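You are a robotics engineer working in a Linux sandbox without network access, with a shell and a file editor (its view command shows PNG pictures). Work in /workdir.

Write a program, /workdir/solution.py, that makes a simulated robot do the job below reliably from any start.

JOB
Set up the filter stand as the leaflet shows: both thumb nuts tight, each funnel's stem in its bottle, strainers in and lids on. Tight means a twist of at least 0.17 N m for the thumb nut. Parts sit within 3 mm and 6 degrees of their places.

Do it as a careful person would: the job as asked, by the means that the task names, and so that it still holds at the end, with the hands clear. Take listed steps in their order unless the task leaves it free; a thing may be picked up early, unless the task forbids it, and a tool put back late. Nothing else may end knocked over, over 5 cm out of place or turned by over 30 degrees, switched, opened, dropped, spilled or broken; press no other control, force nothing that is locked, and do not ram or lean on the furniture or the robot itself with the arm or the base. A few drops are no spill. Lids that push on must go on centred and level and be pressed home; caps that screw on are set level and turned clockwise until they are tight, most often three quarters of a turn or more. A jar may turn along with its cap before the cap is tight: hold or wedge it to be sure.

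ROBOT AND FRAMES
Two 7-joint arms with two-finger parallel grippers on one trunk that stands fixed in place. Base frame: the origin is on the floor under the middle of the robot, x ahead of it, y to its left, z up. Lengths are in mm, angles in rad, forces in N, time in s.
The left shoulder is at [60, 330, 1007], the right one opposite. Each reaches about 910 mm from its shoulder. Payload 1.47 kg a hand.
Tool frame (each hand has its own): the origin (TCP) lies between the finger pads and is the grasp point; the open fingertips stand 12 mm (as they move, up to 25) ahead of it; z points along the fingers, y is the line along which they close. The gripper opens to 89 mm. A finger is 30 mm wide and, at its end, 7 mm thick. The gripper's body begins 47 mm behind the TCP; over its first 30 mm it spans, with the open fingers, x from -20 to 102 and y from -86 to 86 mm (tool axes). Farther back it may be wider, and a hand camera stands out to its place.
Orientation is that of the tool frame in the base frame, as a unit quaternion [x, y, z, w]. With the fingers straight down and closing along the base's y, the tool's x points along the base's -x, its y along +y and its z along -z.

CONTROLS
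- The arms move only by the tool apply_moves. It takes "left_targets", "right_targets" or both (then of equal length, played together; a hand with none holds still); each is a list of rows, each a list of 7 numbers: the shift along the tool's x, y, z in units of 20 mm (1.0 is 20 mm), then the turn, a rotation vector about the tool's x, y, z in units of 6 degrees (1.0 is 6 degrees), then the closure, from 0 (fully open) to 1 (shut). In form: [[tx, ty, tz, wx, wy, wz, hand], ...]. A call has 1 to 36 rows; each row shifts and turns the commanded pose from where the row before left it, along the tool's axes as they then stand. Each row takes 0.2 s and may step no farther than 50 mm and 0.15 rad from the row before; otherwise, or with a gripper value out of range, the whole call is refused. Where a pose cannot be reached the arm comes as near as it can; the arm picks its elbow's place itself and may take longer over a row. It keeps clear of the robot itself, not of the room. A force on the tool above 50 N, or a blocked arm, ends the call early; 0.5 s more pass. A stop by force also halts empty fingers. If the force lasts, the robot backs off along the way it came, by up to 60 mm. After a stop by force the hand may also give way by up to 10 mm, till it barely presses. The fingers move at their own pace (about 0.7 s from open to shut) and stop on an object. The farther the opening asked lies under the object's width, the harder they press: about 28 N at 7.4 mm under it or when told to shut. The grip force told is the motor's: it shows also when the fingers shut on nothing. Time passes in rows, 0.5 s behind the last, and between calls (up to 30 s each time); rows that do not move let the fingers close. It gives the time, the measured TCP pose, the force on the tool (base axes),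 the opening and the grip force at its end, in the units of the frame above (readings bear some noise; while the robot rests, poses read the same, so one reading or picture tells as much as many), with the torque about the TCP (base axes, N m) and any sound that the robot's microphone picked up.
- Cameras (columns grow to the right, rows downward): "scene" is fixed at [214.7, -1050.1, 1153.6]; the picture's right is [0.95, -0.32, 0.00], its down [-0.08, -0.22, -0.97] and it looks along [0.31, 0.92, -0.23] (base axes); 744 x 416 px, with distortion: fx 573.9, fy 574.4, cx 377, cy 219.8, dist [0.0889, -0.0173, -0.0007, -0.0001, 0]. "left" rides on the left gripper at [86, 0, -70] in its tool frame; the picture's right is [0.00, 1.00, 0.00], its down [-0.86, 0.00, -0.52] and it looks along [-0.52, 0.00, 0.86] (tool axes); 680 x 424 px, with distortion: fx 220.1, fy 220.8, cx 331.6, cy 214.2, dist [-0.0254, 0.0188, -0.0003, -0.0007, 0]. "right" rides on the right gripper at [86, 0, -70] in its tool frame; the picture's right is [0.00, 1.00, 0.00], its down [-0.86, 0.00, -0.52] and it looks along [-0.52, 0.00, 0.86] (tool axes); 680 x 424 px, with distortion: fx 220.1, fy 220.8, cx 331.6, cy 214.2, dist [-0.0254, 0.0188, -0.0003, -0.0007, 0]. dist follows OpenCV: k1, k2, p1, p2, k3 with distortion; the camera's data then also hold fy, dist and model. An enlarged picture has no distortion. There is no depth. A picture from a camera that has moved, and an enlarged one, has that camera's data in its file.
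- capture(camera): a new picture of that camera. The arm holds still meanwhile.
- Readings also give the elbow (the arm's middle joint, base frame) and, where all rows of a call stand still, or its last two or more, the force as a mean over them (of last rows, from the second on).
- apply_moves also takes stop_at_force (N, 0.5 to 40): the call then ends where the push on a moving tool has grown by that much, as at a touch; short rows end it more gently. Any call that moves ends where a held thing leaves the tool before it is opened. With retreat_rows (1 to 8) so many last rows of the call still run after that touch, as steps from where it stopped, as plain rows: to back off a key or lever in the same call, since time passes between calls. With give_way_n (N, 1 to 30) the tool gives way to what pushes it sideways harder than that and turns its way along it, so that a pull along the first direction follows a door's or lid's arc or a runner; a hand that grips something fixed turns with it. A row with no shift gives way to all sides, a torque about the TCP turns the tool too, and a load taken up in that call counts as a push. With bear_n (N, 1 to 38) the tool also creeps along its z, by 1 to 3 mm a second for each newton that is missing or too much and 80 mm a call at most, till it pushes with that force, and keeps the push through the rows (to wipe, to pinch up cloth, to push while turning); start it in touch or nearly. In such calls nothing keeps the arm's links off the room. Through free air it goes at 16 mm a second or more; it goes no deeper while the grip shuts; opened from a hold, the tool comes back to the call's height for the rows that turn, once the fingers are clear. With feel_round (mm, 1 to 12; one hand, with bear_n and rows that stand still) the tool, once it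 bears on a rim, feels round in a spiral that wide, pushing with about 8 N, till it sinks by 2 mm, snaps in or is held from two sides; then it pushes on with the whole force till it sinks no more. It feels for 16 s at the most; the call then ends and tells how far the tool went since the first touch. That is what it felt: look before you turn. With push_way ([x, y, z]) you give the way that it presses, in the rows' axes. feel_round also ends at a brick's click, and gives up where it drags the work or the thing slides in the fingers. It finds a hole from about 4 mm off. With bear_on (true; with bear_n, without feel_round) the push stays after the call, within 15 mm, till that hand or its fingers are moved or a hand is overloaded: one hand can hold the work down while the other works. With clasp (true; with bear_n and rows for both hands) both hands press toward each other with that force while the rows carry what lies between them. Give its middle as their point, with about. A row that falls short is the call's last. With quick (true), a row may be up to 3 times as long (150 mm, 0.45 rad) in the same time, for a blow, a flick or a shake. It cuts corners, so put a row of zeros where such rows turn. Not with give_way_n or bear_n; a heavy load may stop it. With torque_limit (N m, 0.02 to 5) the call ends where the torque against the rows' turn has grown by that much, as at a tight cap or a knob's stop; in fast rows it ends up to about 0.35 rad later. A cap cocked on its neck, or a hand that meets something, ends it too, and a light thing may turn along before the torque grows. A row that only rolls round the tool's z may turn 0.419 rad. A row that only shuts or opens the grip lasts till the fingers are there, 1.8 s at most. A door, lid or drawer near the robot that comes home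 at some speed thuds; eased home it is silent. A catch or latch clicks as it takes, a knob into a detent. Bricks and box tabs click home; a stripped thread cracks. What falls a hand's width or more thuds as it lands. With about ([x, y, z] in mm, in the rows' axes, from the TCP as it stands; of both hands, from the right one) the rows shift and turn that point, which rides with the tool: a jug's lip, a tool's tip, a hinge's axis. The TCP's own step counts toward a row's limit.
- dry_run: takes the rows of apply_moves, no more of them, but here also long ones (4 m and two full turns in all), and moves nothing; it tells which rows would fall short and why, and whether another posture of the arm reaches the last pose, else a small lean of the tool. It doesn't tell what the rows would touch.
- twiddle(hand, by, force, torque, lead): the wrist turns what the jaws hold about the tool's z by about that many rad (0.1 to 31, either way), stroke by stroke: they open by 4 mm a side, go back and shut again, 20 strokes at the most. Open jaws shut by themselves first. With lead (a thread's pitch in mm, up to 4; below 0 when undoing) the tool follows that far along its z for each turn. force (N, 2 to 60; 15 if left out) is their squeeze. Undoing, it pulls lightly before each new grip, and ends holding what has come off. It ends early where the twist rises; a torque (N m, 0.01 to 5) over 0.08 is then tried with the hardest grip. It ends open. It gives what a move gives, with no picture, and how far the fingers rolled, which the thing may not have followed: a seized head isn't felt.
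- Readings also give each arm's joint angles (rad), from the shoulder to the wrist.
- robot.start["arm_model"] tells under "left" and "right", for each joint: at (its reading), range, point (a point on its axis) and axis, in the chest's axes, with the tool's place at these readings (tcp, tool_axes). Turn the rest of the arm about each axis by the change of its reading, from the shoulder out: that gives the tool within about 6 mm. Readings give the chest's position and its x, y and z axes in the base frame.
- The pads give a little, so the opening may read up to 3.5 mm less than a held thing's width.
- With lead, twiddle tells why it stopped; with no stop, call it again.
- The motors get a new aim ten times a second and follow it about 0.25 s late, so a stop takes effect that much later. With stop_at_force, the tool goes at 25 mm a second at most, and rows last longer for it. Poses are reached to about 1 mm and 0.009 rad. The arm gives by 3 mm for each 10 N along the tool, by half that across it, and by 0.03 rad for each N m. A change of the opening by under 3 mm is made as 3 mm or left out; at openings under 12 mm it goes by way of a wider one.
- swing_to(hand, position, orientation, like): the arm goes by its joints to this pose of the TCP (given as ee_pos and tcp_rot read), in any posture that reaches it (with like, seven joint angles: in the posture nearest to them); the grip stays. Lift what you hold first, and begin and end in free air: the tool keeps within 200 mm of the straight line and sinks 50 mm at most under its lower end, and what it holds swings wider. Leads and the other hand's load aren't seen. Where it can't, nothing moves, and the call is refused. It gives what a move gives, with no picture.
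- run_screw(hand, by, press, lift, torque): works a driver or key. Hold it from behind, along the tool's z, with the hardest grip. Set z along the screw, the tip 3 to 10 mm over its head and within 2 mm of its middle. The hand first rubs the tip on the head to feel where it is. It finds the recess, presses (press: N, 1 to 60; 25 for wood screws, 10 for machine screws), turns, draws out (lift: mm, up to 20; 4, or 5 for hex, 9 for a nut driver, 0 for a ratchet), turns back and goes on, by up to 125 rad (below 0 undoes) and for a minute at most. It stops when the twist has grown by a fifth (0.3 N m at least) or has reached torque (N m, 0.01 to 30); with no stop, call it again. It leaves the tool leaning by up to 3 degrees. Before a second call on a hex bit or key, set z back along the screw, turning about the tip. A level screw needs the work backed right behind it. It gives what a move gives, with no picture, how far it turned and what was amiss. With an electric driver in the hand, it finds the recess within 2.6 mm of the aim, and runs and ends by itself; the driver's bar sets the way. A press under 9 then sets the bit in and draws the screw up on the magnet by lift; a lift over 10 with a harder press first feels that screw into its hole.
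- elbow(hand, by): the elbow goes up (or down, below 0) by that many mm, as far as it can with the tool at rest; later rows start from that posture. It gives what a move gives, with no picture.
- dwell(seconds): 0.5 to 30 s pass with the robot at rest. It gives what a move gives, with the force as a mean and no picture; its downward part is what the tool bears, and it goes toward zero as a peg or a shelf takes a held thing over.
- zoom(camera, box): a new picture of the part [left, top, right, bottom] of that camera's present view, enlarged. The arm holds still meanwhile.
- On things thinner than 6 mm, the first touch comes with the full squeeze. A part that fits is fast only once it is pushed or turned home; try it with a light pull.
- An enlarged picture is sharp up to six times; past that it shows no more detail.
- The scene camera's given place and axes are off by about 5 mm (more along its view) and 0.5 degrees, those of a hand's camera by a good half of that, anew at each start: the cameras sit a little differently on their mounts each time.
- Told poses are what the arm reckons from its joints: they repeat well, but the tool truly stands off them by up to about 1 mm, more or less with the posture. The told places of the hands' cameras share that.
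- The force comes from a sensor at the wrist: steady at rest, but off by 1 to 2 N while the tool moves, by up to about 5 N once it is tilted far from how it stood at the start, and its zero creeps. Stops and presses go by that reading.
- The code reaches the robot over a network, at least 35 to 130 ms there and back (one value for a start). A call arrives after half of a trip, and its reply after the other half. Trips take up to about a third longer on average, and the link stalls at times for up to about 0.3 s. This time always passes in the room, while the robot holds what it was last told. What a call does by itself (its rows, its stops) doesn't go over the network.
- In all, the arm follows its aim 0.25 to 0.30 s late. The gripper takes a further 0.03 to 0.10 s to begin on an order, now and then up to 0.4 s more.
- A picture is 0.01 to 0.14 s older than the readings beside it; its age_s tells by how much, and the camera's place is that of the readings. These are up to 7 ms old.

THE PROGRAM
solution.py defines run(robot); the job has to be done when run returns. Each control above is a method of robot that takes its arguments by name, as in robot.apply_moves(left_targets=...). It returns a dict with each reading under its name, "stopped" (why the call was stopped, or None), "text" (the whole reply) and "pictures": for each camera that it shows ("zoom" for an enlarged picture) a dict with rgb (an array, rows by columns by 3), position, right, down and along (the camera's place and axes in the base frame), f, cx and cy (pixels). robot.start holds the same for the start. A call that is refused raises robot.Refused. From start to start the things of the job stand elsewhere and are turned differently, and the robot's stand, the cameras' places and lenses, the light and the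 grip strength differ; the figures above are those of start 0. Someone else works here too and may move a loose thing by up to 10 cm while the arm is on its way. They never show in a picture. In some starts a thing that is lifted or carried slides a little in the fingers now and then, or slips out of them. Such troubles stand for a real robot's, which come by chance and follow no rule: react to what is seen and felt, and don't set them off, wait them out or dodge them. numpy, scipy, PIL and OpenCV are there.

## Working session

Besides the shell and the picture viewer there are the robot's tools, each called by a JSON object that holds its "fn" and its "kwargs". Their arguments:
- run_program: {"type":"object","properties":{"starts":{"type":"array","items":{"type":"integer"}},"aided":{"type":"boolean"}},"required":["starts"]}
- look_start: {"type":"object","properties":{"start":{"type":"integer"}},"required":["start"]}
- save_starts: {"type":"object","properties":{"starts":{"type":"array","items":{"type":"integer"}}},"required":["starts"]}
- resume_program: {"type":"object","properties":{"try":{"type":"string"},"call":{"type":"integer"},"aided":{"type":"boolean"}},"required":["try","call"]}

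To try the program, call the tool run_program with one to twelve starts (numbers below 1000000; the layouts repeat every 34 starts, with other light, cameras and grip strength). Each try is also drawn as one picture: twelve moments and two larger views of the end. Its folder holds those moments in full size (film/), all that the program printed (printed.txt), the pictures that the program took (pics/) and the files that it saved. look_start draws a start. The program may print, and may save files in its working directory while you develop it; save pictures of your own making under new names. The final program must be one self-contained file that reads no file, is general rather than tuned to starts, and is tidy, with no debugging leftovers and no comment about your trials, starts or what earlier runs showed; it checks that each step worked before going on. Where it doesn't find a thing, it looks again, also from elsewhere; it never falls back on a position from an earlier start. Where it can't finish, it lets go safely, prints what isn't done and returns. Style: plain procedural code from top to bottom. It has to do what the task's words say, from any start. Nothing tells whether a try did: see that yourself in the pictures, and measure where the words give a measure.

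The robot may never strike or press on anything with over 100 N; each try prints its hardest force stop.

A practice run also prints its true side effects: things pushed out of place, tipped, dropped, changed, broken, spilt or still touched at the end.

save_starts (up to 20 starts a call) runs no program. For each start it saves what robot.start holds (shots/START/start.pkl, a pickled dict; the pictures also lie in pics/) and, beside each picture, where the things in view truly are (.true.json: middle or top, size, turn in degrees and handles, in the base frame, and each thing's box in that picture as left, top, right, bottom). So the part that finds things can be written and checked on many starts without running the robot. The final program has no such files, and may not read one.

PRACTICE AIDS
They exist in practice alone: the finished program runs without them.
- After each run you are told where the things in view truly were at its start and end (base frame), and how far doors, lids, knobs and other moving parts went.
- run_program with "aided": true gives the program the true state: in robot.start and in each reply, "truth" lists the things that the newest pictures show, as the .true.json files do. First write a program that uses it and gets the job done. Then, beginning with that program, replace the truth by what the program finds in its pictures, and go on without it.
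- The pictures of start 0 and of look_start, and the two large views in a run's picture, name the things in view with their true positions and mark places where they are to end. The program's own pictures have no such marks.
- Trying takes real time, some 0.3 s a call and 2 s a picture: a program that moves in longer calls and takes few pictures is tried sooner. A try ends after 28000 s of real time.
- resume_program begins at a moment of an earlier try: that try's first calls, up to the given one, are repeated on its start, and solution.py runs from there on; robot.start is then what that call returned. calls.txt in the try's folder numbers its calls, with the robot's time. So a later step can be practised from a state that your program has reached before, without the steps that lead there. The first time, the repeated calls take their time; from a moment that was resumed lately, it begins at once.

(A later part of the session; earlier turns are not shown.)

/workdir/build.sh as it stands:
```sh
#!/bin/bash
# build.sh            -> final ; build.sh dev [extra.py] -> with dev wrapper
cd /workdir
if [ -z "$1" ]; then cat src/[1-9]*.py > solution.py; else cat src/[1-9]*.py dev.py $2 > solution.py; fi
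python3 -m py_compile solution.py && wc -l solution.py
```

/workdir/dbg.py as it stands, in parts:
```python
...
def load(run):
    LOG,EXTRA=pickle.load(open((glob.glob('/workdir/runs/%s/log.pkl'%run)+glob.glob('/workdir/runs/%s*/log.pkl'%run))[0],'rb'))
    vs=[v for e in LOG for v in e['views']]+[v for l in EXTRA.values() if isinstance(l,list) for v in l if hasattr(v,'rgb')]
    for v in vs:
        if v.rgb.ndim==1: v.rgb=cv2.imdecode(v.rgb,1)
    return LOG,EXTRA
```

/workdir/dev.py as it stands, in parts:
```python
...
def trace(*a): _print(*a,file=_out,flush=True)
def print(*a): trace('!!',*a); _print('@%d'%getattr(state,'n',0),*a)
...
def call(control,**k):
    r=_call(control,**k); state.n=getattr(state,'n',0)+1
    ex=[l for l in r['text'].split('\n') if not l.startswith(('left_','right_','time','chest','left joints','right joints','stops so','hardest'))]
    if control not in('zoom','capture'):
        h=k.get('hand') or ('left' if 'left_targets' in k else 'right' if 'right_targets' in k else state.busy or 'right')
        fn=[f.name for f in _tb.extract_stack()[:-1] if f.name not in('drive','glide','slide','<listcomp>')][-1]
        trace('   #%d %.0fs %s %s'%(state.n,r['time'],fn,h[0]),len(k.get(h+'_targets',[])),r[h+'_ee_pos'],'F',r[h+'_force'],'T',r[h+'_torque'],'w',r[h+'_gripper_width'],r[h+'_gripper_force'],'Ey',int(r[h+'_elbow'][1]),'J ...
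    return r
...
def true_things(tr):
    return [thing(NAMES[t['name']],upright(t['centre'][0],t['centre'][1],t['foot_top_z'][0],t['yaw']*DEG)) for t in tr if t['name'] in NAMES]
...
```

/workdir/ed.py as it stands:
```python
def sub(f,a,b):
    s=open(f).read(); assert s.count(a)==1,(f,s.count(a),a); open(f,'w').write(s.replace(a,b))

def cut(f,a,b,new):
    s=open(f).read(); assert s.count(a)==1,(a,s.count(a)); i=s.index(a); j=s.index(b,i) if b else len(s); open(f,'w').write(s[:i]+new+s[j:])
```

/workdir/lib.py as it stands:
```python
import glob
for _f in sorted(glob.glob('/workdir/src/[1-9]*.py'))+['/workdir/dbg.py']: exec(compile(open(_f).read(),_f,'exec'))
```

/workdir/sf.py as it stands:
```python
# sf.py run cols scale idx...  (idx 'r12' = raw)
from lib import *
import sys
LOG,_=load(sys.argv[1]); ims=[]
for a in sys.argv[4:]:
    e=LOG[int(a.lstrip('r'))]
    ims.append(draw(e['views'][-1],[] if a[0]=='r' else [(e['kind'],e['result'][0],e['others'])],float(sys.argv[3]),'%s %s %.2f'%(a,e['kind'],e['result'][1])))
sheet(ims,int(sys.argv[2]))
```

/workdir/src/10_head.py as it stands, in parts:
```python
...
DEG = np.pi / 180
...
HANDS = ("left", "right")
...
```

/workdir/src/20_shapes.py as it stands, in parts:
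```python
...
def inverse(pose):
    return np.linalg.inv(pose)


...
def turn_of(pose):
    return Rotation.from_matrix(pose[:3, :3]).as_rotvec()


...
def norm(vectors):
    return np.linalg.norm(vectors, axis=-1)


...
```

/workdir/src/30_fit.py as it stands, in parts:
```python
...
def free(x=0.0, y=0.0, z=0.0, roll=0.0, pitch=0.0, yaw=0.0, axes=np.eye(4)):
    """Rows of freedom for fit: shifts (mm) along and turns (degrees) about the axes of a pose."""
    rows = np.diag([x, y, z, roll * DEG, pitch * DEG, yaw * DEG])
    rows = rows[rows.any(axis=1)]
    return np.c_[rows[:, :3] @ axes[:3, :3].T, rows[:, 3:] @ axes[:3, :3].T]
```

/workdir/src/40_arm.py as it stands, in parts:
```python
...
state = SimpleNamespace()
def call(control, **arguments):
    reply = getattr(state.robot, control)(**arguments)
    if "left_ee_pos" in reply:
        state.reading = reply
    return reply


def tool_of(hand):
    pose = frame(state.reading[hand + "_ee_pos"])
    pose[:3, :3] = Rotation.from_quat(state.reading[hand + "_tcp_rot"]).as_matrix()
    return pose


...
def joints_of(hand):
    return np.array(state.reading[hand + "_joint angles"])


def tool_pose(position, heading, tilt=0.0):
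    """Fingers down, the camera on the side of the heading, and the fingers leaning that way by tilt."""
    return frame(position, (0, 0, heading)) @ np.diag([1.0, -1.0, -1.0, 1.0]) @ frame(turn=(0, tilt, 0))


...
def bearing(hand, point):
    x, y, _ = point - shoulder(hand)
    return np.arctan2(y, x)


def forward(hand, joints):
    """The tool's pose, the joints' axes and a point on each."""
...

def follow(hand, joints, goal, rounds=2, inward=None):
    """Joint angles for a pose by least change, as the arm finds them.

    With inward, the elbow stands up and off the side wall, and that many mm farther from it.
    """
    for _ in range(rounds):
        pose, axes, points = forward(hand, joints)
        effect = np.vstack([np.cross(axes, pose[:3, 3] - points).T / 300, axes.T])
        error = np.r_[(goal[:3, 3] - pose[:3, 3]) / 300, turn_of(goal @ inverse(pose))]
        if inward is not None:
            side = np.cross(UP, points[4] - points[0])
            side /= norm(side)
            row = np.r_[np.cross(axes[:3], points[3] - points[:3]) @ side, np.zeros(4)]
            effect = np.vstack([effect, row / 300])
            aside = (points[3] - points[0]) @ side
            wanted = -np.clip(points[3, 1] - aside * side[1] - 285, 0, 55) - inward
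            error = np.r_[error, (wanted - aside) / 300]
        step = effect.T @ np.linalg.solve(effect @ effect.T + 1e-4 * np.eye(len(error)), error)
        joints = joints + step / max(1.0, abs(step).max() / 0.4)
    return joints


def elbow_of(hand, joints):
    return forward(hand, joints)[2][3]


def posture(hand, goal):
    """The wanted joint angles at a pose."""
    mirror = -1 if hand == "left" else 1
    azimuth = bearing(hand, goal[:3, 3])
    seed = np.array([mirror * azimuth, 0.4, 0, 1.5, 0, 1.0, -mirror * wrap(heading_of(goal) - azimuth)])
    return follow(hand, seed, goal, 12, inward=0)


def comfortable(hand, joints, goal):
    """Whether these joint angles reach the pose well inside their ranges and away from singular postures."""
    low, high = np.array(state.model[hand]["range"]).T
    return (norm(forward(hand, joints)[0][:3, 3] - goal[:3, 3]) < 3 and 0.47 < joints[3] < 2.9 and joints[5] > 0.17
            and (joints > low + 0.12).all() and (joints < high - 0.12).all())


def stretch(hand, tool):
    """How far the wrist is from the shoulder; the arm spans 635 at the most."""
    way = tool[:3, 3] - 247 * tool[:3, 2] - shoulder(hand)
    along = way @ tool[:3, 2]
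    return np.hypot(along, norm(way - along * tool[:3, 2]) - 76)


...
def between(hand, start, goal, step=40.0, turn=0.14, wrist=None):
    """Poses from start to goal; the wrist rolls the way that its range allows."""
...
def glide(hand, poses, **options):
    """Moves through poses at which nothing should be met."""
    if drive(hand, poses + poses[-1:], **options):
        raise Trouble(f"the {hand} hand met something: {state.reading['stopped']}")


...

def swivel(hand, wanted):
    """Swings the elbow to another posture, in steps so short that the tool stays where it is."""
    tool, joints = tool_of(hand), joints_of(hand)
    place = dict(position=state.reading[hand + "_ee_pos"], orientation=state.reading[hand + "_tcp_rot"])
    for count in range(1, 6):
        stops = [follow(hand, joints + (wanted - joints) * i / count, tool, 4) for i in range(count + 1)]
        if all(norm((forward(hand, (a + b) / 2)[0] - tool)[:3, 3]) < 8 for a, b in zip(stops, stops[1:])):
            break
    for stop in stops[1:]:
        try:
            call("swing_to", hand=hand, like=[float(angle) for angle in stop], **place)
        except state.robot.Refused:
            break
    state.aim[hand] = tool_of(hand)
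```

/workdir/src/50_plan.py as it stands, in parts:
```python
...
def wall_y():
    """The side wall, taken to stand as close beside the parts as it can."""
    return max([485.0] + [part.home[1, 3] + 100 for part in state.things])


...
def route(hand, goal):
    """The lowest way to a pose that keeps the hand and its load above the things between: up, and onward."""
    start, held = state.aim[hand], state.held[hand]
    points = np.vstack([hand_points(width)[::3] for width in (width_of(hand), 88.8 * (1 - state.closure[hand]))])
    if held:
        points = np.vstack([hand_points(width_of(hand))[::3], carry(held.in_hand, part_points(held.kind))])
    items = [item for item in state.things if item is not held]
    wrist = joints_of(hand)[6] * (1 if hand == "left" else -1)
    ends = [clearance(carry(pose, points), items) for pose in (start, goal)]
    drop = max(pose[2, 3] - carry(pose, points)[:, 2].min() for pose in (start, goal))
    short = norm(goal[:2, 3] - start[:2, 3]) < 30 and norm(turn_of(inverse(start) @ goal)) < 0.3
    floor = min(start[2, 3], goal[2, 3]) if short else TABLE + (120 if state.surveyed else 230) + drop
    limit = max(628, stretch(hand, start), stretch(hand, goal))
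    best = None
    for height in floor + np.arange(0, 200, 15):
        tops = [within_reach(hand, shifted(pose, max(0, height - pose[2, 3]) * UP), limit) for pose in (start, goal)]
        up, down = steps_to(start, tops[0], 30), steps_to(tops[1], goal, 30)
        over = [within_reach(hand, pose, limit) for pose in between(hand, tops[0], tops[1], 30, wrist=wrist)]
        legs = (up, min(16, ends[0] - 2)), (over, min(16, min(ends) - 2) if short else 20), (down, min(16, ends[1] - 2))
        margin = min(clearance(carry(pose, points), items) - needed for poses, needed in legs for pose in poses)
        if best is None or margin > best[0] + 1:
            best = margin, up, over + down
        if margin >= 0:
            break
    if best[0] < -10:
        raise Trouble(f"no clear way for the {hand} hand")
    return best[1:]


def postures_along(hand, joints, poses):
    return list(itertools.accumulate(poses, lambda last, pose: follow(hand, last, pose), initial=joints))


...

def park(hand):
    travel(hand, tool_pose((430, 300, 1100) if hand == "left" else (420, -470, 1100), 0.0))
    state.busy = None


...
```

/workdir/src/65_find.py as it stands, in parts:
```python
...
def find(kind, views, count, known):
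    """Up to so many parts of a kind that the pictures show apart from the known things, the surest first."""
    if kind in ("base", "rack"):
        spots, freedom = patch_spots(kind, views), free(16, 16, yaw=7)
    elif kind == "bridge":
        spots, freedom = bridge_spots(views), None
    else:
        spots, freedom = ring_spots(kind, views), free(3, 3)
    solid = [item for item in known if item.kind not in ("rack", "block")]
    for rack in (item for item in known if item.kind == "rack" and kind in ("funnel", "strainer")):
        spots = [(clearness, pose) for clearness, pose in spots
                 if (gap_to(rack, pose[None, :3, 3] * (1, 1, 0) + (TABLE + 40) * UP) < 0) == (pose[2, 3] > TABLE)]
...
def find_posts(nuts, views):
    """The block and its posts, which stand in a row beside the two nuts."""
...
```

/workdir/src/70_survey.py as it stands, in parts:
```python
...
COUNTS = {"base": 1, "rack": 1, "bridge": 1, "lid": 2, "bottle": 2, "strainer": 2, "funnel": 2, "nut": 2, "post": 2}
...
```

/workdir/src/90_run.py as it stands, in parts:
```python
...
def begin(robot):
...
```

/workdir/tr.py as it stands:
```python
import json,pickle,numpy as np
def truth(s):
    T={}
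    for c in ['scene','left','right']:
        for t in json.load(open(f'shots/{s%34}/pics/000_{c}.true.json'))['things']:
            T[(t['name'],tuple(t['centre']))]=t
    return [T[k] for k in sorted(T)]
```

```bash
cd /workdir && cat > t12.py <<'E'
from lib import *
st=pickle.load(open('shots/1/start.pkl','rb')); begin(SimpleNamespace(start=st))
h='left'
def look(x,y): s=np.array([x,y,1060.]); return tool_pose(s,0.5*bearing(h,s),28*DEG)
A,B=look(680,280),look(470,280)
j=posture(h,A)
for inward in (0,25,50,75,100):
    j=follow(h,j,A,12,inward=inward); print(inward,j.round(2),elbow_of(h,j).round())
    for a in postures_along(h,j,between(h,A,B,30)): print('    ',a.round(2),elbow_of(h,a).round())
E
python3 t12.py
```

```text
0 [ 0.88  0.2  -0.85  1.79  0.2   0.73 -0.09] [ 149.  285. 1287.]
     [ 0.88  0.2  -0.85  1.79  0.2   0.73 -0.09] [ 149.  285. 1287.]
     [ 0.97  0.05 -0.9   1.92  0.03  0.7   0.02] [ 121.  313. 1298.]
     [ 1.02 -0.1  -0.9   2.03 -0.17  0.7   0.17] [  96.  350. 1302.]
     [ 1.   -0.25 -0.83  2.13 -0.34  0.72  0.29] [  72.  383. 1299.]
     [ 0.95 -0.37 -0.75  2.21 -0.46  0.75  0.38] [  48.  409. 1294.]
     [ 0.9  -0.48 -0.68  2.3  -0.53  0.79  0.44] [  23.  429. 1285.]
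     [ 0.85 -0.59 -0.61  2.38 -0.57  0.83  0.48] [  -2.  446. 1274.]
     [ 0.81 -0.7  -0.55  2.46 -0.59  0.88  0.52] [ -27.  461. 1260.]
25 [ 1.1   0.28 -1.12  1.78  0.36  0.76 -0.19] [ 149.  260. 1282.]
     [ 1.1   0.28 -1.12  1.78  0.36  0.76 -0.19] [ 149.  260. 1282.]
     [ 1.31  0.11 -1.26  1.92  0.14  0.7  -0.05] [ 121.  297. 1296.]
     [ 1.33 -0.23 -1.16  2.02 -0.4   0.73  0.33] [  96.  386. 1297.]
     [ 1.24 -0.34 -1.03  2.11 -0.51  0.76  0.41] [  79.  414. 1292.]
     [ 1.15 -0.46 -0.91  2.2  -0.6   0.81  0.48] [  57.  438. 1284.]
     [ 1.07 -0.56 -0.81  2.29 -0.66  0.85  0.54] [  34.  458. 1274.]
     [ 1.01 -0.66 -0.72  2.37 -0.7   0.9   0.58] [  10.  475. 1262.]
     [ 0.96 -0.76 -0.65  2.44 -0.71  0.95  0.61] [ -13.  489. 1248.]
50 [ 1.2   0.37 -1.28  1.77  0.51  0.8  -0.28] [ 150.  236. 1274.]
     [ 1.2   0.37 -1.28  1.77  0.51  0.8  -0.28] [ 150.  236. 1274.]
     [ 1.47  0.26 -1.48  1.91  0.37  0.74 -0.21] [ 120.  257. 1289.]
     [ 1.92  0.24 -1.91  2.02  0.34  0.72 -0.19] [  89.  264. 1296.]
     [ 2.08  0.36 -2.09  2.12  0.47  0.75 -0.28] [  62.  239. 1290.]
     [ 2.19  0.47 -2.21  2.21  0.56  0.79 -0.35] [  33.  220. 1282.]
     [ 2.28  0.58 -2.31  2.29  0.62  0.83 -0.4 ] [   5.  206. 1272.]
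     [ 2.35  0.68 -2.39  2.37  0.66  0.88 -0.43] [ -24.  195. 1259.]
     [ 2.42  0.79 -2.46  2.45  0.68  0.93 -0.45] [ -52.  187. 1242.]
75 [ 1.25  0.47 -1.39  1.76  0.66  0.85 -0.37] [ 153.  211. 1263.]
     [ 1.25  0.47 -1.39  1.76  0.66  0.85 -0.37] [ 153.  211. 1263.]
     [ 1.48  0.4  -1.56  1.89  0.59  0.81 -0.34] [ 123.  220. 1276.]
     [ 1.74  0.39 -1.8   2.    0.56  0.79 -0.34] [  93.  223. 1282.]
     [ 1.95  0.45 -2.    2.1   0.61  0.8  -0.38] [  65.  212. 1280.]
     [ 2.08  0.54 -2.14  2.19  0.67  0.84 -0.43] [  37.  198. 1272.]
     [ 2.18  0.64 -2.25  2.28  0.72  0.88 -0.46] [   9.  185. 1262.]
     [ 2.26  0.74 -2.34  2.36  0.74  0.93 -0.49] [ -19.  175. 1248.]
     [ 2.33  0.84 -2.41  2.44  0.76  0.98 -0.51] [ -46.  167. 1232.]
100 [ 1.28  0.58 -1.48  1.75  0.8   0.93 -0.44] [ 158.  187. 1249.]
     [ 1.28  0.58 -1.48  1.75  0.8   0.93 -0.44] [ 158.  187. 1249.]
     [ 1.46  0.54 -1.62  1.87  0.77  0.89 -0.45] [ 128.  188. 1259.]
     [ 1.66  0.54 -1.79  1.98  0.76  0.87 -0.46] [  99.  186. 1265.]
     [ 1.83  0.58 -1.95  2.09  0.77  0.88 -0.48] [  70.  179. 1263.]
     [ 1.97  0.64 -2.08  2.18  0.8   0.91 -0.51] [  43.  170. 1257.]
     [ 2.07  0.72 -2.19  2.27  0.83  0.95 -0.54] [  15.  160. 1247.]
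     [ 2.16  0.81 -2.28  2.35  0.84  1.   -0.56] [ -12.  151. 1234.]
     [ 2.23  0.9  -2.37  2.43  0.84  1.05 -0.57] [ -38.  145. 1218.]
```

```bash
cd /workdir && python3 - <<'E'
from ed import *
cut('src/40_arm.py','def follow(','def elbow_of','''def follow(hand, joints, goal, rounds=2, twist=None):
    """Joint angles for a pose by least change, as the arm finds them, or with the upper arm rolled to twist."""
    for _ in range(rounds):
        pose, axes, points = forward(hand, joints)
        effect = np.vstack([np.cross(axes, pose[:3, 3] - points).T / 300, axes.T])
        error = np.r_[(goal[:3, 3] - pose[:3, 3]) / 300, turn_of(goal @ inverse(pose))]
        if twist is not None:
            effect, error = np.vstack([effect, np.eye(7)[2]]), np.r_[error, twist - joints[2]]
        step = effect.T @ np.linalg.solve(effect @ effect.T + 1e-4 * np.eye(len(error)), error)
        joints = joints + step / max(1.0, abs(step).max() / 0.4)
    return joints


def twist_for(hand, joints):
    """The upper arm's roll that keeps the elbow up, and the left one off the side wall."""
    return -np.clip(joints[1], -0.5, 0.5) if hand == "left" else 0.0


''')
sub('src/40_arm.py','    return follow(hand, seed, goal, 12, inward=0)','''    level = follow(hand, seed, goal, 10, twist=0.0)
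    return follow(hand, level, goal, 3, twist=twist_for(hand, level))


def in_range(hand, joints):
    low, high = np.array(state.model[hand]["range"]).T
    return ((joints > low + 0.1) & (joints < high - 0.1)).all()''')
cut('src/40_arm.py','    low, high = np.array(state.model[hand]["range"]).T\n    return (norm','def stretch','''    return (norm(forward(hand, joints)[0][:3, 3] - goal[:3, 3]) < 3 and 0.47 < joints[3] < 2.9 and joints[5] > 0.17
            and in_range(hand, joints))


''')
cut('src/40_arm.py','def swivel',None,'''def swivel(hand):
    """Swings the elbow to its wanted place, in steps so short that the tool stays where it is."""
    tool, joints = tool_of(hand), joints_of(hand)
    place = dict(position=state.reading[hand + "_ee_pos"], orientation=state.reading[hand + "_tcp_rot"])
    wanted = twist_for(hand, follow(hand, joints, tool, 8, twist=0.0))
    for count in range(1, 6):
        stops = [follow(hand, joints, tool, 8, twist) for twist in np.linspace(joints[2], wanted, count + 1)]
        if all(norm((forward(hand, (a + b) / 2)[0] - tool)[:3, 3]) < 8 for a, b in zip(stops, stops[1:])):
            break
    for stop in itertools.takewhile(lambda angles: in_range(hand, angles), stops[1:]):
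        try:
            call("swing_to", hand=hand, like=[float(angle) for angle in stop], **place)
        except state.robot.Refused:
            break
    state.aim[hand] = tool_of(hand)

''')
sub('src/50_plan.py','things between: up, and onward."""','things between: up, over and down."""')
sub('src/50_plan.py','best = margin, up, over + down','best = margin, up, over, down')
cut('src/50_plan.py','def postures_along','def park','''def good_for(hand, poses):
    """Through how many of the poses the elbow stays near its wanted place and off the wall."""
    joints = joints_of(hand)
    for i, pose in enumerate(poses):
        joints = follow(hand, joints, pose)
        slack = 0.75 if i < len(poses) - 1 else 0.35 if hand == "left" else 0.55
        if (elbow_of(hand, joints)[1] > wall_y() - 145 or abs(joints[2] - twist_for(hand, joints)) > slack
                or not in_range(hand, joints)):
            return i
    return len(poses)


def travel(hand, goal):
    """Takes a hand to a pose in free air, with the other hand out of the way; sets the elbow right on the way."""
    other = HANDS[1 - HANDS.index(hand)]
    if state.busy == other:
        park(other)
    state.busy = hand
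    up, over, down = route(hand, goal)
    poses, done, earliest = up + over + down, 0, len(up)
    while done < len(poses):
        stop = done + good_for(hand, poses[done:])
        pause = stop < len(poses) and earliest <= len(up + over)
        stop = np.clip(stop, earliest, len(up + over)) if pause else len(poses)
        if stop > done:
            glide(hand, poses[done:stop])
        if pause:
            swivel(hand)
        done, earliest = stop, stop + 2


''')
sub('src/65_find.py','free(16, 16, yaw=7)','free(25, 25, yaw=6)')
sub('dev.py',"np.round(r[h+'_joint angles'][3:],2)","np.round(r[h+'_joint angles'],1)")
E
cat t10.py; cat > t13.py <<'E'
# offline survey detection on logged runs
from lib import *
from tr import truth
import sys,re
exec('NAMES='+open('dev.py').read().split('NAMES=')[1].split('_run=')[0])
for run in sys.argv[1:]:
    LOG,EX=load(run); s=int(re.findall(r'start(\d+)',glob.glob('runs/%s*'%run)[0])[0])
    views=EX['survey'][:16]; T=true_things(truth(s)); things=[]; t0=time.time(); out=[]
    for kind in COUNTS:
        nuts=[i for i in things if i.kind=='nut']
        new=find_posts(nuts,views) if kind=='post' else find(kind,views,COUNTS[kind],things)
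        things+=new; new=[n for n in new if n.kind!='block']
        if len(new)<COUNTS[kind]: out.append(kind+' MISSING')
        for n in new:
            c=[t for t in T if t.kind==kind]
            if c:
                d=min(((n.pose-t.pose)[:3,3] for t in c),key=norm)
                if norm(d[:2])>5 or (abs(d[2])>2.5 and kind!='bridge'): out.append('%s %s'%(kind,d.round(0)))
    print(run,out,'%.0fs'%(time.time()-t0))
E
python3 t13.py 009_start23 011_start1 011_start39
```

```text
exec(open('/workdir/lib.py').read())
import sys
exec(open('dev.py').read().split('NAMES=')[1].join(['NAMES=','']))
_fit=fit
def fit(kind,pose,views,fr,*a,**k):
    r=_fit(kind,pose,views,fr,*a,**k); print('     ',kind,len(views),pstr(r[0]),'%.2f'%r[1]) if V else 0; return r
V=len(sys.argv)>2
for s in eval(sys.argv[1]):
    _,E=load('008_start%d'%s); T=true_things(E['truth']['t']); views=E['survey']
    for h in HANDS:
        vs=[v for v in E['fingers'] if v.hand==h][:2]; tool=vs[0].tool; cam=vs[0].pose
        for v in vs: v.tool=None
        p,sc,n=fit('fingers',tool,vs,np.vstack([free(4,4,9,axes=cam),free(0,0,0,0,0.5,0.5,cam)]),pivot=carry(tool,(0,0,10)),spacing=0.7)
        corr=inverse(cam)@tool@inverse(p)@cam; print(s,h,pstr(corr),sc,n)
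        for v in views:
            v.tint=None
            if v.hand==h: v.pose=v.told@corr
    known=[]
    for kind,c in (('base',1),('rack',1),('bridge',1),('lid',2),('bottle',2),('strainer',2),('funnel',2),('nut',2)):
        t0=time.time(); r=find(kind,views,c,known); known+=r
        if kind=='nut': r=r+find_posts(r,views)
        for p in r:
            tt=[t for t in T if t.kind==p.kind]
            if tt: t=min(tt,key=lambda t:norm((t.pose-p.pose)[:2,3])); print('  ',p.kind,(p.pose-t.pose)[:3,3].round(1),(turn_of(p.pose)/DEG).round(1) if kind=='bridge' else '','%.1f'%(wrap(yaw_of(p.pose)-yaw_of(t.pose),np.pi/2)/DEG) if p.kind in('base','rack','post','bridge') else '',end=';')
        print(' %s %d %.1fs'%(kind,len(r),time.time()-t0))
009_start23 [] 4s
011_start1 [] 4s
011_start39 [] 4s
```

```bash
cd /workdir && ./build.sh dev && cat > st.sh <<'E'
#!/bin/bash
# st.sh run [from-regex] [to-regex] : compact trace
f=$(ls -d /workdir/runs/$1* | head -1)/trace.txt
sed -n "/${2:-.}/,/${3:-ZZZZ}/p" $f | sed 's/ T \[[^]]*\]//; s/; the commanded pose.*//; s/  */ /g' | cut -c1-${W:-200}
E
chmod +x st.sh; (python3 t11.py "range(0,34,2)" > /tmp/a.txt 2>&1 &  python3 t11.py "range(1,34,2)" > /tmp/b.txt 2>&1; wait); sort -n /tmp/a.txt /tmp/b.txt | grep -c . ; grep FAIL /tmp/a.txt /tmp/b.txt
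```

```text
1406 solution.py
34
```

{"fn": "run_program", "kwargs": {"starts": [1,39]}}

```text
start 1: the program crashed; ended at 233 s after 187 calls; force stops 0; side effects: none; picture: runs/012_start1/film.png
truly, at the start (base frame, mm): filter stand base middle [679.0, -57.0, 752.0], turned 168.0 degrees; funnel bridge middle [497.0, -161.0, 751.0], turned -91.0 degrees; square post middle [702.0, -169.0, 831.0], turned -91.0 degrees; catch bottle middle [488.0, -319.0, 786.0], turned -25.0 degrees; plastic funnel middle [605.0, 73.0, 781.0], turned 176.0 degrees; cone strainer middle [635.0, 427.0, 765.0], turned -166.0 degrees; strainer lid middle [546.0, 393.0, 754.0], turned 101.0 degrees; square post middle [701.0, -229.0, 831.0], turned -91.0 degrees; catch bottle middle [781.0, -276.0, 786.0], turned -78.0 degrees; plastic funnel middle [472.0, 248.0, 781.0], turned -26.0 degrees; cone strainer middle [736.0, 91.0, 765.0], turned -172.0 degrees; strainer lid middle [465.0, 139.0, 754.0], turned -90.0 degrees; thumb nut middle [655.0, -168.0, 772.0], turned -91.0 degrees; thumb nut middle [654.0, -228.0, 772.0], turned -91.0 degrees; bridge rest middle [500.0, 0.0, 745.0], turned -90.0 degrees; funnel rack middle [660.0, 250.0, 779.0], turned -90.0 degrees
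truly, at the end (base frame, mm): filter stand base middle [679.0, -57.0, 752.0], turned 168.0 degrees; funnel bridge middle [497.0, -161.0, 751.0], turned -91.0 degrees; square post middle [765.0, -75.0, 831.0], turned 168.0 degrees; catch bottle middle [644.0, -50.0, 804.0], turned -7.0 degrees; plastic funnel middle [605.0, 73.0, 781.0], turned 176.0 degrees; cone strainer middle [635.0, 427.0, 765.0], turned -166.0 degrees; strainer lid middle [546.0, 393.0, 754.0], turned 101.0 degrees; square post middle [794.0, -260.0, 759.0], turned 179.0 degrees; catch bottle middle [715.0, -64.0, 804.0], turned -73.0 degrees; plastic funnel middle [472.0, 248.0, 781.0], turned -26.0 degrees; cone strainer middle [736.0, 91.0, 765.0], turned -172.0 degrees; strainer lid middle [465.0, 139.0, 754.0], turned -90.0 degrees; thumb nut middle [655.0, -168.0, 772.0], turned -91.0 degrees; thumb nut middle [654.0, -228.0, 772.0], turned -91.0 degrees; post block middle [679.0, -198.0, 756.0], turned -91.0 degrees; bridge rest middle [500.0, 0.0, 745.0], turned -90.0 degrees
@172 With a post: the post does not go into its place.
Traceback (most recent call last):
  File "solution.py", line 1405, in run
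    try: _run(robot)
         ~~~~^^^^^^^
  File "solution.py", line 1326, in run
    mount(steps[0][0], steps[0][1] * far)
    ~~~~~^^^^^^^^^^^^^^^^^^^^^^^^^^^^^^^^
  File "solution.py", line 1388, in mount
    trace('=====',kind,side,'@%d'%state.n); checkpoint(('mount',kind,side)); _mount(kind,side)
                                                                             ~~~~~~^^^^^^^^^^^
  File "solution.py", line 1275, in mount
    hand, place = take(part, side)
                  ~~~~^^^^^^^^^^^^
  File "solution.py", line 1140, in take
    search_for(part)
    ~~~~~~~~~~^^^^^^
  File "solution.py", line 1040, in search_for
    found = find(part.kind, views, 1, known) if number % 2 else None
            ~~~~^^^^^^^^^^^^^^^^^^^^^^^^^^^^
  File "solution.py", line 952, in find
    spots, freedom = ring_spots(kind, views), free(3, 3)
                     ~~~~~~~~~~^^^^^^^^^^^^^
  File "solution.py", line 903, in ring_spots
    feet, height, radii, tinted = RINGS[kind]
                                  ~~~~~^^^^^^
KeyError: 'post'

start 39: the program ran to its end; ended at 772 s after 337 calls; force stops 0; side effects: none; picture: runs/012_start39/film.png
truly, at the start (base frame, mm): filter stand base middle [570.0, -34.0, 752.0], turned -79.0 degrees; funnel bridge middle [436.0, -5.0, 756.0], turned -81.0 degrees; square post middle [678.0, -227.0, 831.0], turned -82.0 degrees; catch bottle middle [516.0, -211.0, 786.0], turned -46.0 degrees; plastic funnel middle [711.0, 12.0, 781.0], turned -16.0 degrees; cone strainer middle [768.0, 288.0, 765.0], turned 162.0 degrees; strainer lid middle [418.0, 331.0, 754.0], turned -177.0 degrees; square post middle [687.0, -287.0, 831.0], turned -82.0 degrees; catch bottle middle [430.0, -195.0, 786.0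], turned -42.0 degrees; plastic funnel middle [474.0, 207.0, 781.0], turned 23.0 degrees; cone strainer middle [715.0, 125.0, 765.0], turned 83.0 degrees; strainer lid middle [632.0, 388.0, 754.0], turned -108.0 degrees; thumb nut middle [632.0, -233.0, 772.0], turned -82.0 degrees; thumb nut middle [640.0, -293.0, 772.0], turned -82.0 degrees; funnel rack middle [610.0, 250.0, 779.0], turned -90.0 degrees; bridge rest middle [436.0, -5.0, 745.0], turned -81.0 degrees
truly, at the end (base frame, mm): filter stand base middle [570.0, -34.0, 752.0], turned -79.0 degrees; funnel bridge middle [570.0, -34.0, 899.0], turned -78.0 degrees; square post middle [588.0, -120.0, 831.0], turned -169.0 degrees; catch bottle middle [578.0, -69.0, 804.0], turned -35.0 degrees; plastic funnel middle [578.0, -70.0, 878.0], turned -93.0 degrees; cone strainer middle [562.0, 1.0, 904.0], turned 131.0 degrees; strainer lid middle [580.0, -70.0, 938.0], turned 102.0 degrees; square post middle [553.0, 52.0, 831.0], turned 10.0 degrees; catch bottle middle [564.0, 1.0, 804.0], turned -2.0 degrees; plastic funnel middle [562.0, 0.0, 878.0], turned -56.0 degrees; cone strainer middle [579.0, -70.0, 904.0], turned 95.0 degrees; strainer lid middle [563.0, 0.0, 938.0], turned -81.0 degrees; thumb nut middle [588.0, -120.0, 911.0], turned -95.0 degrees; thumb nut middle [553.0, 52.0, 911.0], turned -63.0 degrees; tube connector middle [420.0, -463.0, 746.0], turned 180.0 degrees; tube connector middle [457.0, -441.0, 746.0], turned 180.0 degrees
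@332 The filter stand is set up.
```

View /workdir/runs/012_start39/film.png

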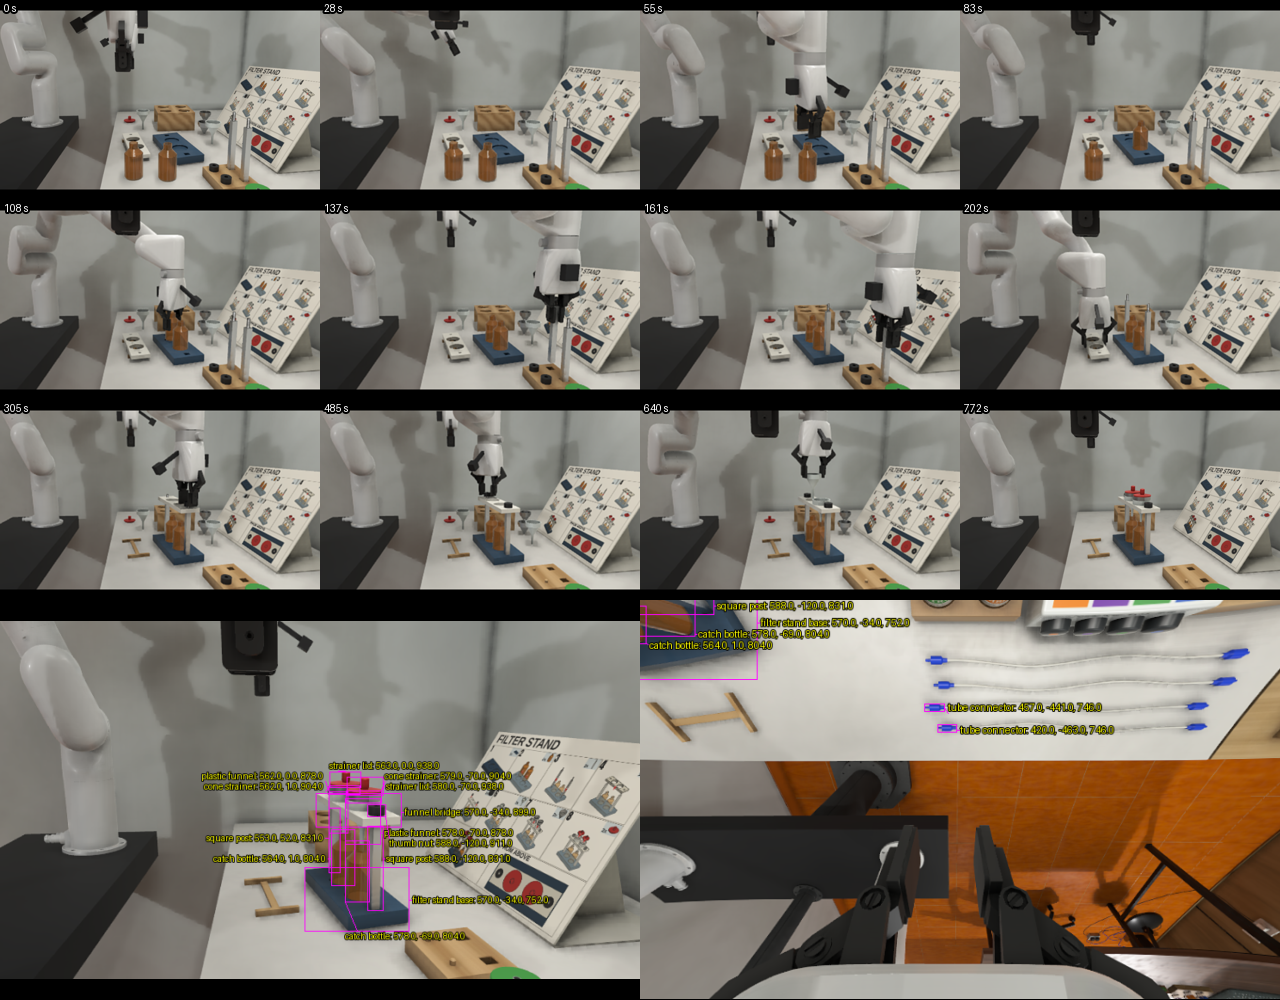

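```bash
cd /workdir && W=170 ./st.sh 012_start1 "===== post" "#150 " | sed 's/ Ey .* J \[[^]]*\]//'
```

```text
===== post -1 @86
 grip right tilt 24 along 0 head 89 -12 0.1s
 #87 116s travel r 12 [698.7, -173.2, 969.5] F [0.1, -0.1, -0.6] w 29.9 0.1 
 fit40 @88 seen_loose post [ 700.23 -169.81 746. ] r[ -0. -0. -90.22] d [ 0.8 -1.1 0. ] s 0.59 n 348
 #89 117s take r 2 [699.9, -173.7, 951.1] F [0.1, -0.1, -0.2] w 29.9 0.1 
 #90 121s take r 15 [700.3, -174.3, 883.5] F [-0.1, 0.0, -0.4] w 29.9 0.1 
 fit41 @91 seen_loose post [ 700.35 -169.71 746. ] r[ 0. 0. -89.77] d [0.1 0.1 0. ] s 0.51 n 406
 #92 123s set_opening r 4 [700.4, -174.2, 883.6] F [0.3, 0.0, -0.3] w 14.1 24.4 
 #93 124s take r 5 [700.4, -174.8, 921.5] F [-0.2, 0.0, -1.3] w 14.1 25.0 
 #94 129s travel r 20 [758.0, -74.5, 927.3] F [0.2, -0.1, -0.9] w 14.1 25.0 
 fit42 @95 look_in_hand post [760.94 -74.84 787.16] r[ -0.41 0.2 168.68] d [-1.8 0.6 -2.6] s 0.67 n 417
 inhand [-3.06 -0.49 1.43] [-0.11 0.14 0. ]
 fit43 @96 look_at_seat base [675.74 -56.86 740. ] r[ 0. 0. 168.33] d [-0.4 0.7 0. ] s 0.63 n 462
 #97 131s settle r 2 [760.1, -74.5, 908.8] F [0.3, -0.1, -0.9] w 14.1 24.3 
 #98 132s settle r 2 [760.1, -74.5, 908.5] F [0.2, -0.2, -0.9] w 14.1 24.3 
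 #99 133s settle r 2 [760.1, -74.5, 908.6] F [0.3, -0.2, -1.0] w 14.1 24.4 
 #100 136s insert r 15 [759.7, -74.7, 883.7] F [-0.2, -0.1, 1.3] w 14.1 24.4 
 depth [-0.05 0.24 -2.45]
 #101 137s let_go r 2 [759.6, -74.7, 883.7] F [0.2, 0.0, 0.4] w 14.1 25.4 
 #102 139s set_opening r 3 [759.6, -74.7, 883.7] F [0.2, -0.1, -0.1] w 23.1 0.1 
 #103 141s let_go r 8 [759.4, -74.7, 951.9] F [0.2, 0.1, 0.1] w 23.1 0.0 
 #104 142s sits_well r 2 [759.2, -75.0, 972.3] F [0.1, -0.1, 0.0] w 23.1 0.0 
 fit44 @105 sits_well post [761.85 -74.37 746. ] r[ 0. 0. 168.14] d [-0. 0. 0.] s 0.60 n 350
===== post 1 @105
 grip right tilt 0 along 0 head -1 -12 0.1s
 #106 144s travel r 7 [698.1, -228.5, 966.6] F [0.2, 0.2, -0.3] w 29.9 0.1 
 fit45 @107 seen_loose post [ 698.2 -228.09 746. ] r[ -0. -0. -91.28] d [-0.1 0.3 0. ] s 0.72 n 409
 #108 145s take r 2 [698.3, -227.9, 946.9] F [0.1, -0.1, -0.1] w 30.4 0.1 
 #109 149s take r 15 [698.3, -227.8, 878.1] F [0.1, 0.1, -0.1] w 29.9 0.0 
 fit46 @110 seen_loose post [ 697.8 -228.37 746. ] r[ -0. -0. -90.16] d [-0.4 -0.3 0. ] s 0.58 n 398
 #111 150s settle r 2 [697.8, -228.7, 878.6] F [0.2, 0.1, -0.2] w 29.9 0.1 
 #112 152s set_opening r 4 [697.8, -228.7, 878.5] F [0.2, 0.1, -0.2] w 14.1 24.6 
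 #113 154s take r 5 [697.8, -228.5, 917.0] F [0.2, 0.0, -1.0] w 14.1 24.9 
 #114 157s travel r 15 [588.5, -39.3, 921.8] F [0.1, 0.2, -1.0] w 14.1 24.2 
 fit47 @115 look_in_hand post [584.95 -37.63 788.92] r[ -0.62 0.99 -101.29] d [-4.4 1.5 -0.4] s 0.57 n 399
 inhand [-1.75 -0.67 0.4 ] [-0.01 -1.36 -0. ]
 fit48 @116 look_at_seat base [676.04 -57.14 740. ] r[ 0. 0. 168.31] d [ 0.3 -0.3 0. ] s 0.67 n 392
 #117 159s settle r 2 [590.9, -40.6, 900.8] F [0.1, -0.1, -1.2] w 14.1 24.6 
 #118 160s settle r 2 [591.0, -40.4, 901.1] F [0.1, 0.0, -1.0] w 14.1 24.3 
 #119 161s settle r 2 [590.9, -40.4, 900.7] F [0.2, 0.1, -1.0] w 14.1 24.5 
 #120 163s insert r 14 [592.1, -40.0, 896.3] F [0.1, -0.1, 0.1] w 14.1 24.5 ["stopped in row 8 (right hand): the force on the tool
 #121 164s insert r 2 [591.3, -40.2, 902.3] F [0.2, -0.1, -1.1] w 14.1 24.6 
 #122 165s travel r 2 [591.0, -40.6, 922.8] F [0.0, -0.1, -1.2] w 14.1 24.2 
 fit49 @123 look_in_hand post [587.95 -39.23 790.64] r[ -0.66 0.64 -101.52] d [-1.9 0.2 0.8] s 0.57 n 401
 inhand [-0.1 -0.27 -0.74] [-0.21 -0.82 -0.01]
 fit50 @124 look_at_seat base [675.88 -57.31 740. ] r[ 0. 0. 168.29] d [-0.2 -0.2 0. ] s 0.66 n 358
 #125 166s settle r 2 [591.0, -40.6, 900.5] F [-0.1, 0.1, -1.0] w 14.1 24.2 
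 #126 167s settle r 2 [590.9, -40.6, 900.4] F [0.0, 0.1, -0.9] w 14.1 23.8 
 #127 168s settle r 2 [590.8, -40.5, 900.2] F [0.0, 0.0, -1.0] w 14.1 24.4 
 #128 170s insert r 14 [591.2, -40.4, 896.1] F [0.1, -0.2, 0.1] w 14.1 24.1 ["stopped in row 7 (right hand): the force on the tool
 #129 171s insert r 2 [590.8, -40.6, 902.0] F [0.2, 0.0, -1.1] w 14.1 24.5 
 #130 172s travel r 2 [590.5, -40.4, 922.9] F [0.3, 0.1, -1.0] w 14.1 25.1 
 fit51 @131 look_in_hand post [587.97 -39.98 789.02] r[ -0.68 0.44 -101.99] d [-0.8 -0.6 -1.7] s 0.57 n 400
 inhand [0.26 0.57 1.72] [-0.08 -0.46 -0. ]
 fit52 @132 look_at_seat base [676.03 -57.45 740. ] r[ 0. 0. 168.29] d [ 0.2 -0.1 0. ] s 0.66 n 356
 #133 174s settle r 2 [591.2, -41.0, 900.9] F [0.1, 0.1, -1.3] w 14.1 24.3 
 #134 175s settle r 2 [592.0, -40.1, 902.2] F [0.2, 0.0, -1.1] w 14.1 24.8 
 #135 177s insert r 15 [592.5, -39.9, 896.0] F [-0.3, -0.2, 0.5] w 14.1 24.6 ["stopped in row 9 (right hand): the force on the too
 #136 178s insert r 2 [591.4, -39.9, 903.9] F [0.1, 0.1, -1.0] w 14.1 25.2 
 #137 179s travel r 2 [590.8, -40.7, 924.1] F [0.1, 0.1, -0.9] w 14.1 24.2 
 fit53 @138 look_in_hand post [589.17 -39.31 790.98] r[ -0.22 0.52 -101.98] d [-0.5 0.8 0.8] s 0.57 n 402
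 inhand [ 0.18 -0.35 -0.76] [ 0.18 -0.36 0. ]
 fit54 @139 look_at_seat base [676.15 -57.43 740. ] r[ 0. 0. 168.25] d [0.1 0. 0. ] s 0.66 n 354
 #140 181s settle r 2 [588.9, -40.5, 900.3] F [0.1, 0.1, -0.9] w 14.1 25.0 
 #141 182s settle r 2 [589.0, -40.4, 900.8] F [0.1, 0.1, -1.1] w 14.1 24.7 
 #142 183s settle r 2 [590.0, -41.0, 901.4] F [0.0, -0.1, -1.1] w 14.1 25.0 
 #143 185s insert r 15 [590.1, -39.8, 895.9] F [0.0, -0.2, -0.2] w 14.1 24.6 ["stopped in row 9 (right hand): the force on the too
 #144 186s insert r 2 [589.9, -39.6, 902.6] F [0.0, 0.0, -1.0] w 14.1 24.4 
 #145 187s travel r 2 [590.0, -40.3, 923.7] F [0.1, -0.2, -0.7] w 14.1 23.8 
 fit55 @146 look_in_hand post [588.4 -40.15 790.39] r[ -0.64 0.24 -102. ] d [-1.2 -0.3 -0.2] s 0.59 n 400
 inhand [0.24 0.23 0.21] [-0.16 -0.65 -0. ]
 fit56 @147 look_at_seat base [676.07 -57.35 740. ] r[ 0. 0. 168.28] d [-0.1 0.1 0. ] s 0.66 n 356
 #148 188s settle r 2 [590.4, -39.3, 901.6] F [0.1, 0.1, -1.0] w 14.1 24.9 
 #149 191s insert r 15 [591.0, -39.1, 895.7] F [0.3, -0.1, -0.3] w 14.1 24.5 ["stopped in row 9 (right hand): the force on the too
 #150 192s insert r 2 [590.4, -39.4, 903.1] F [0.1, 0.1, -1.1] w 14.1 24.3 
```

```bash
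cd /workdir && python3 sf.py 012_start1 2 1.15 47 48 55 56
```

```text
(no output)
```

View /workdir/v/a.png

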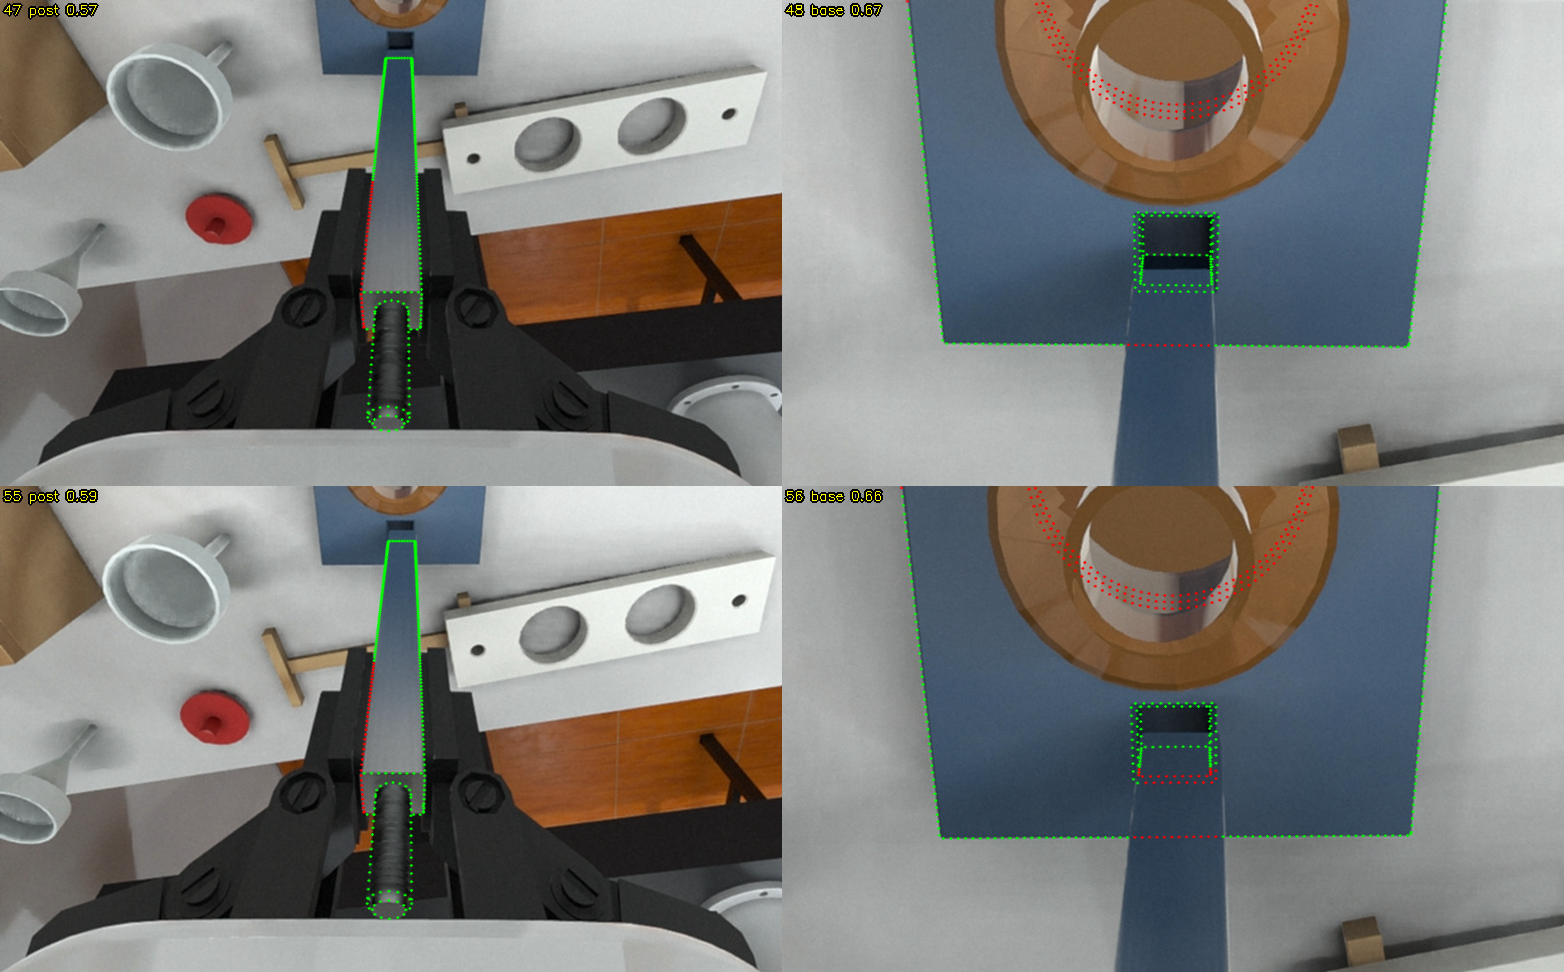

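```bash
cd /workdir && python3 sf.py 009 3 0.8 r58 58 51 r63 63 52
```

```text
(no output)
```

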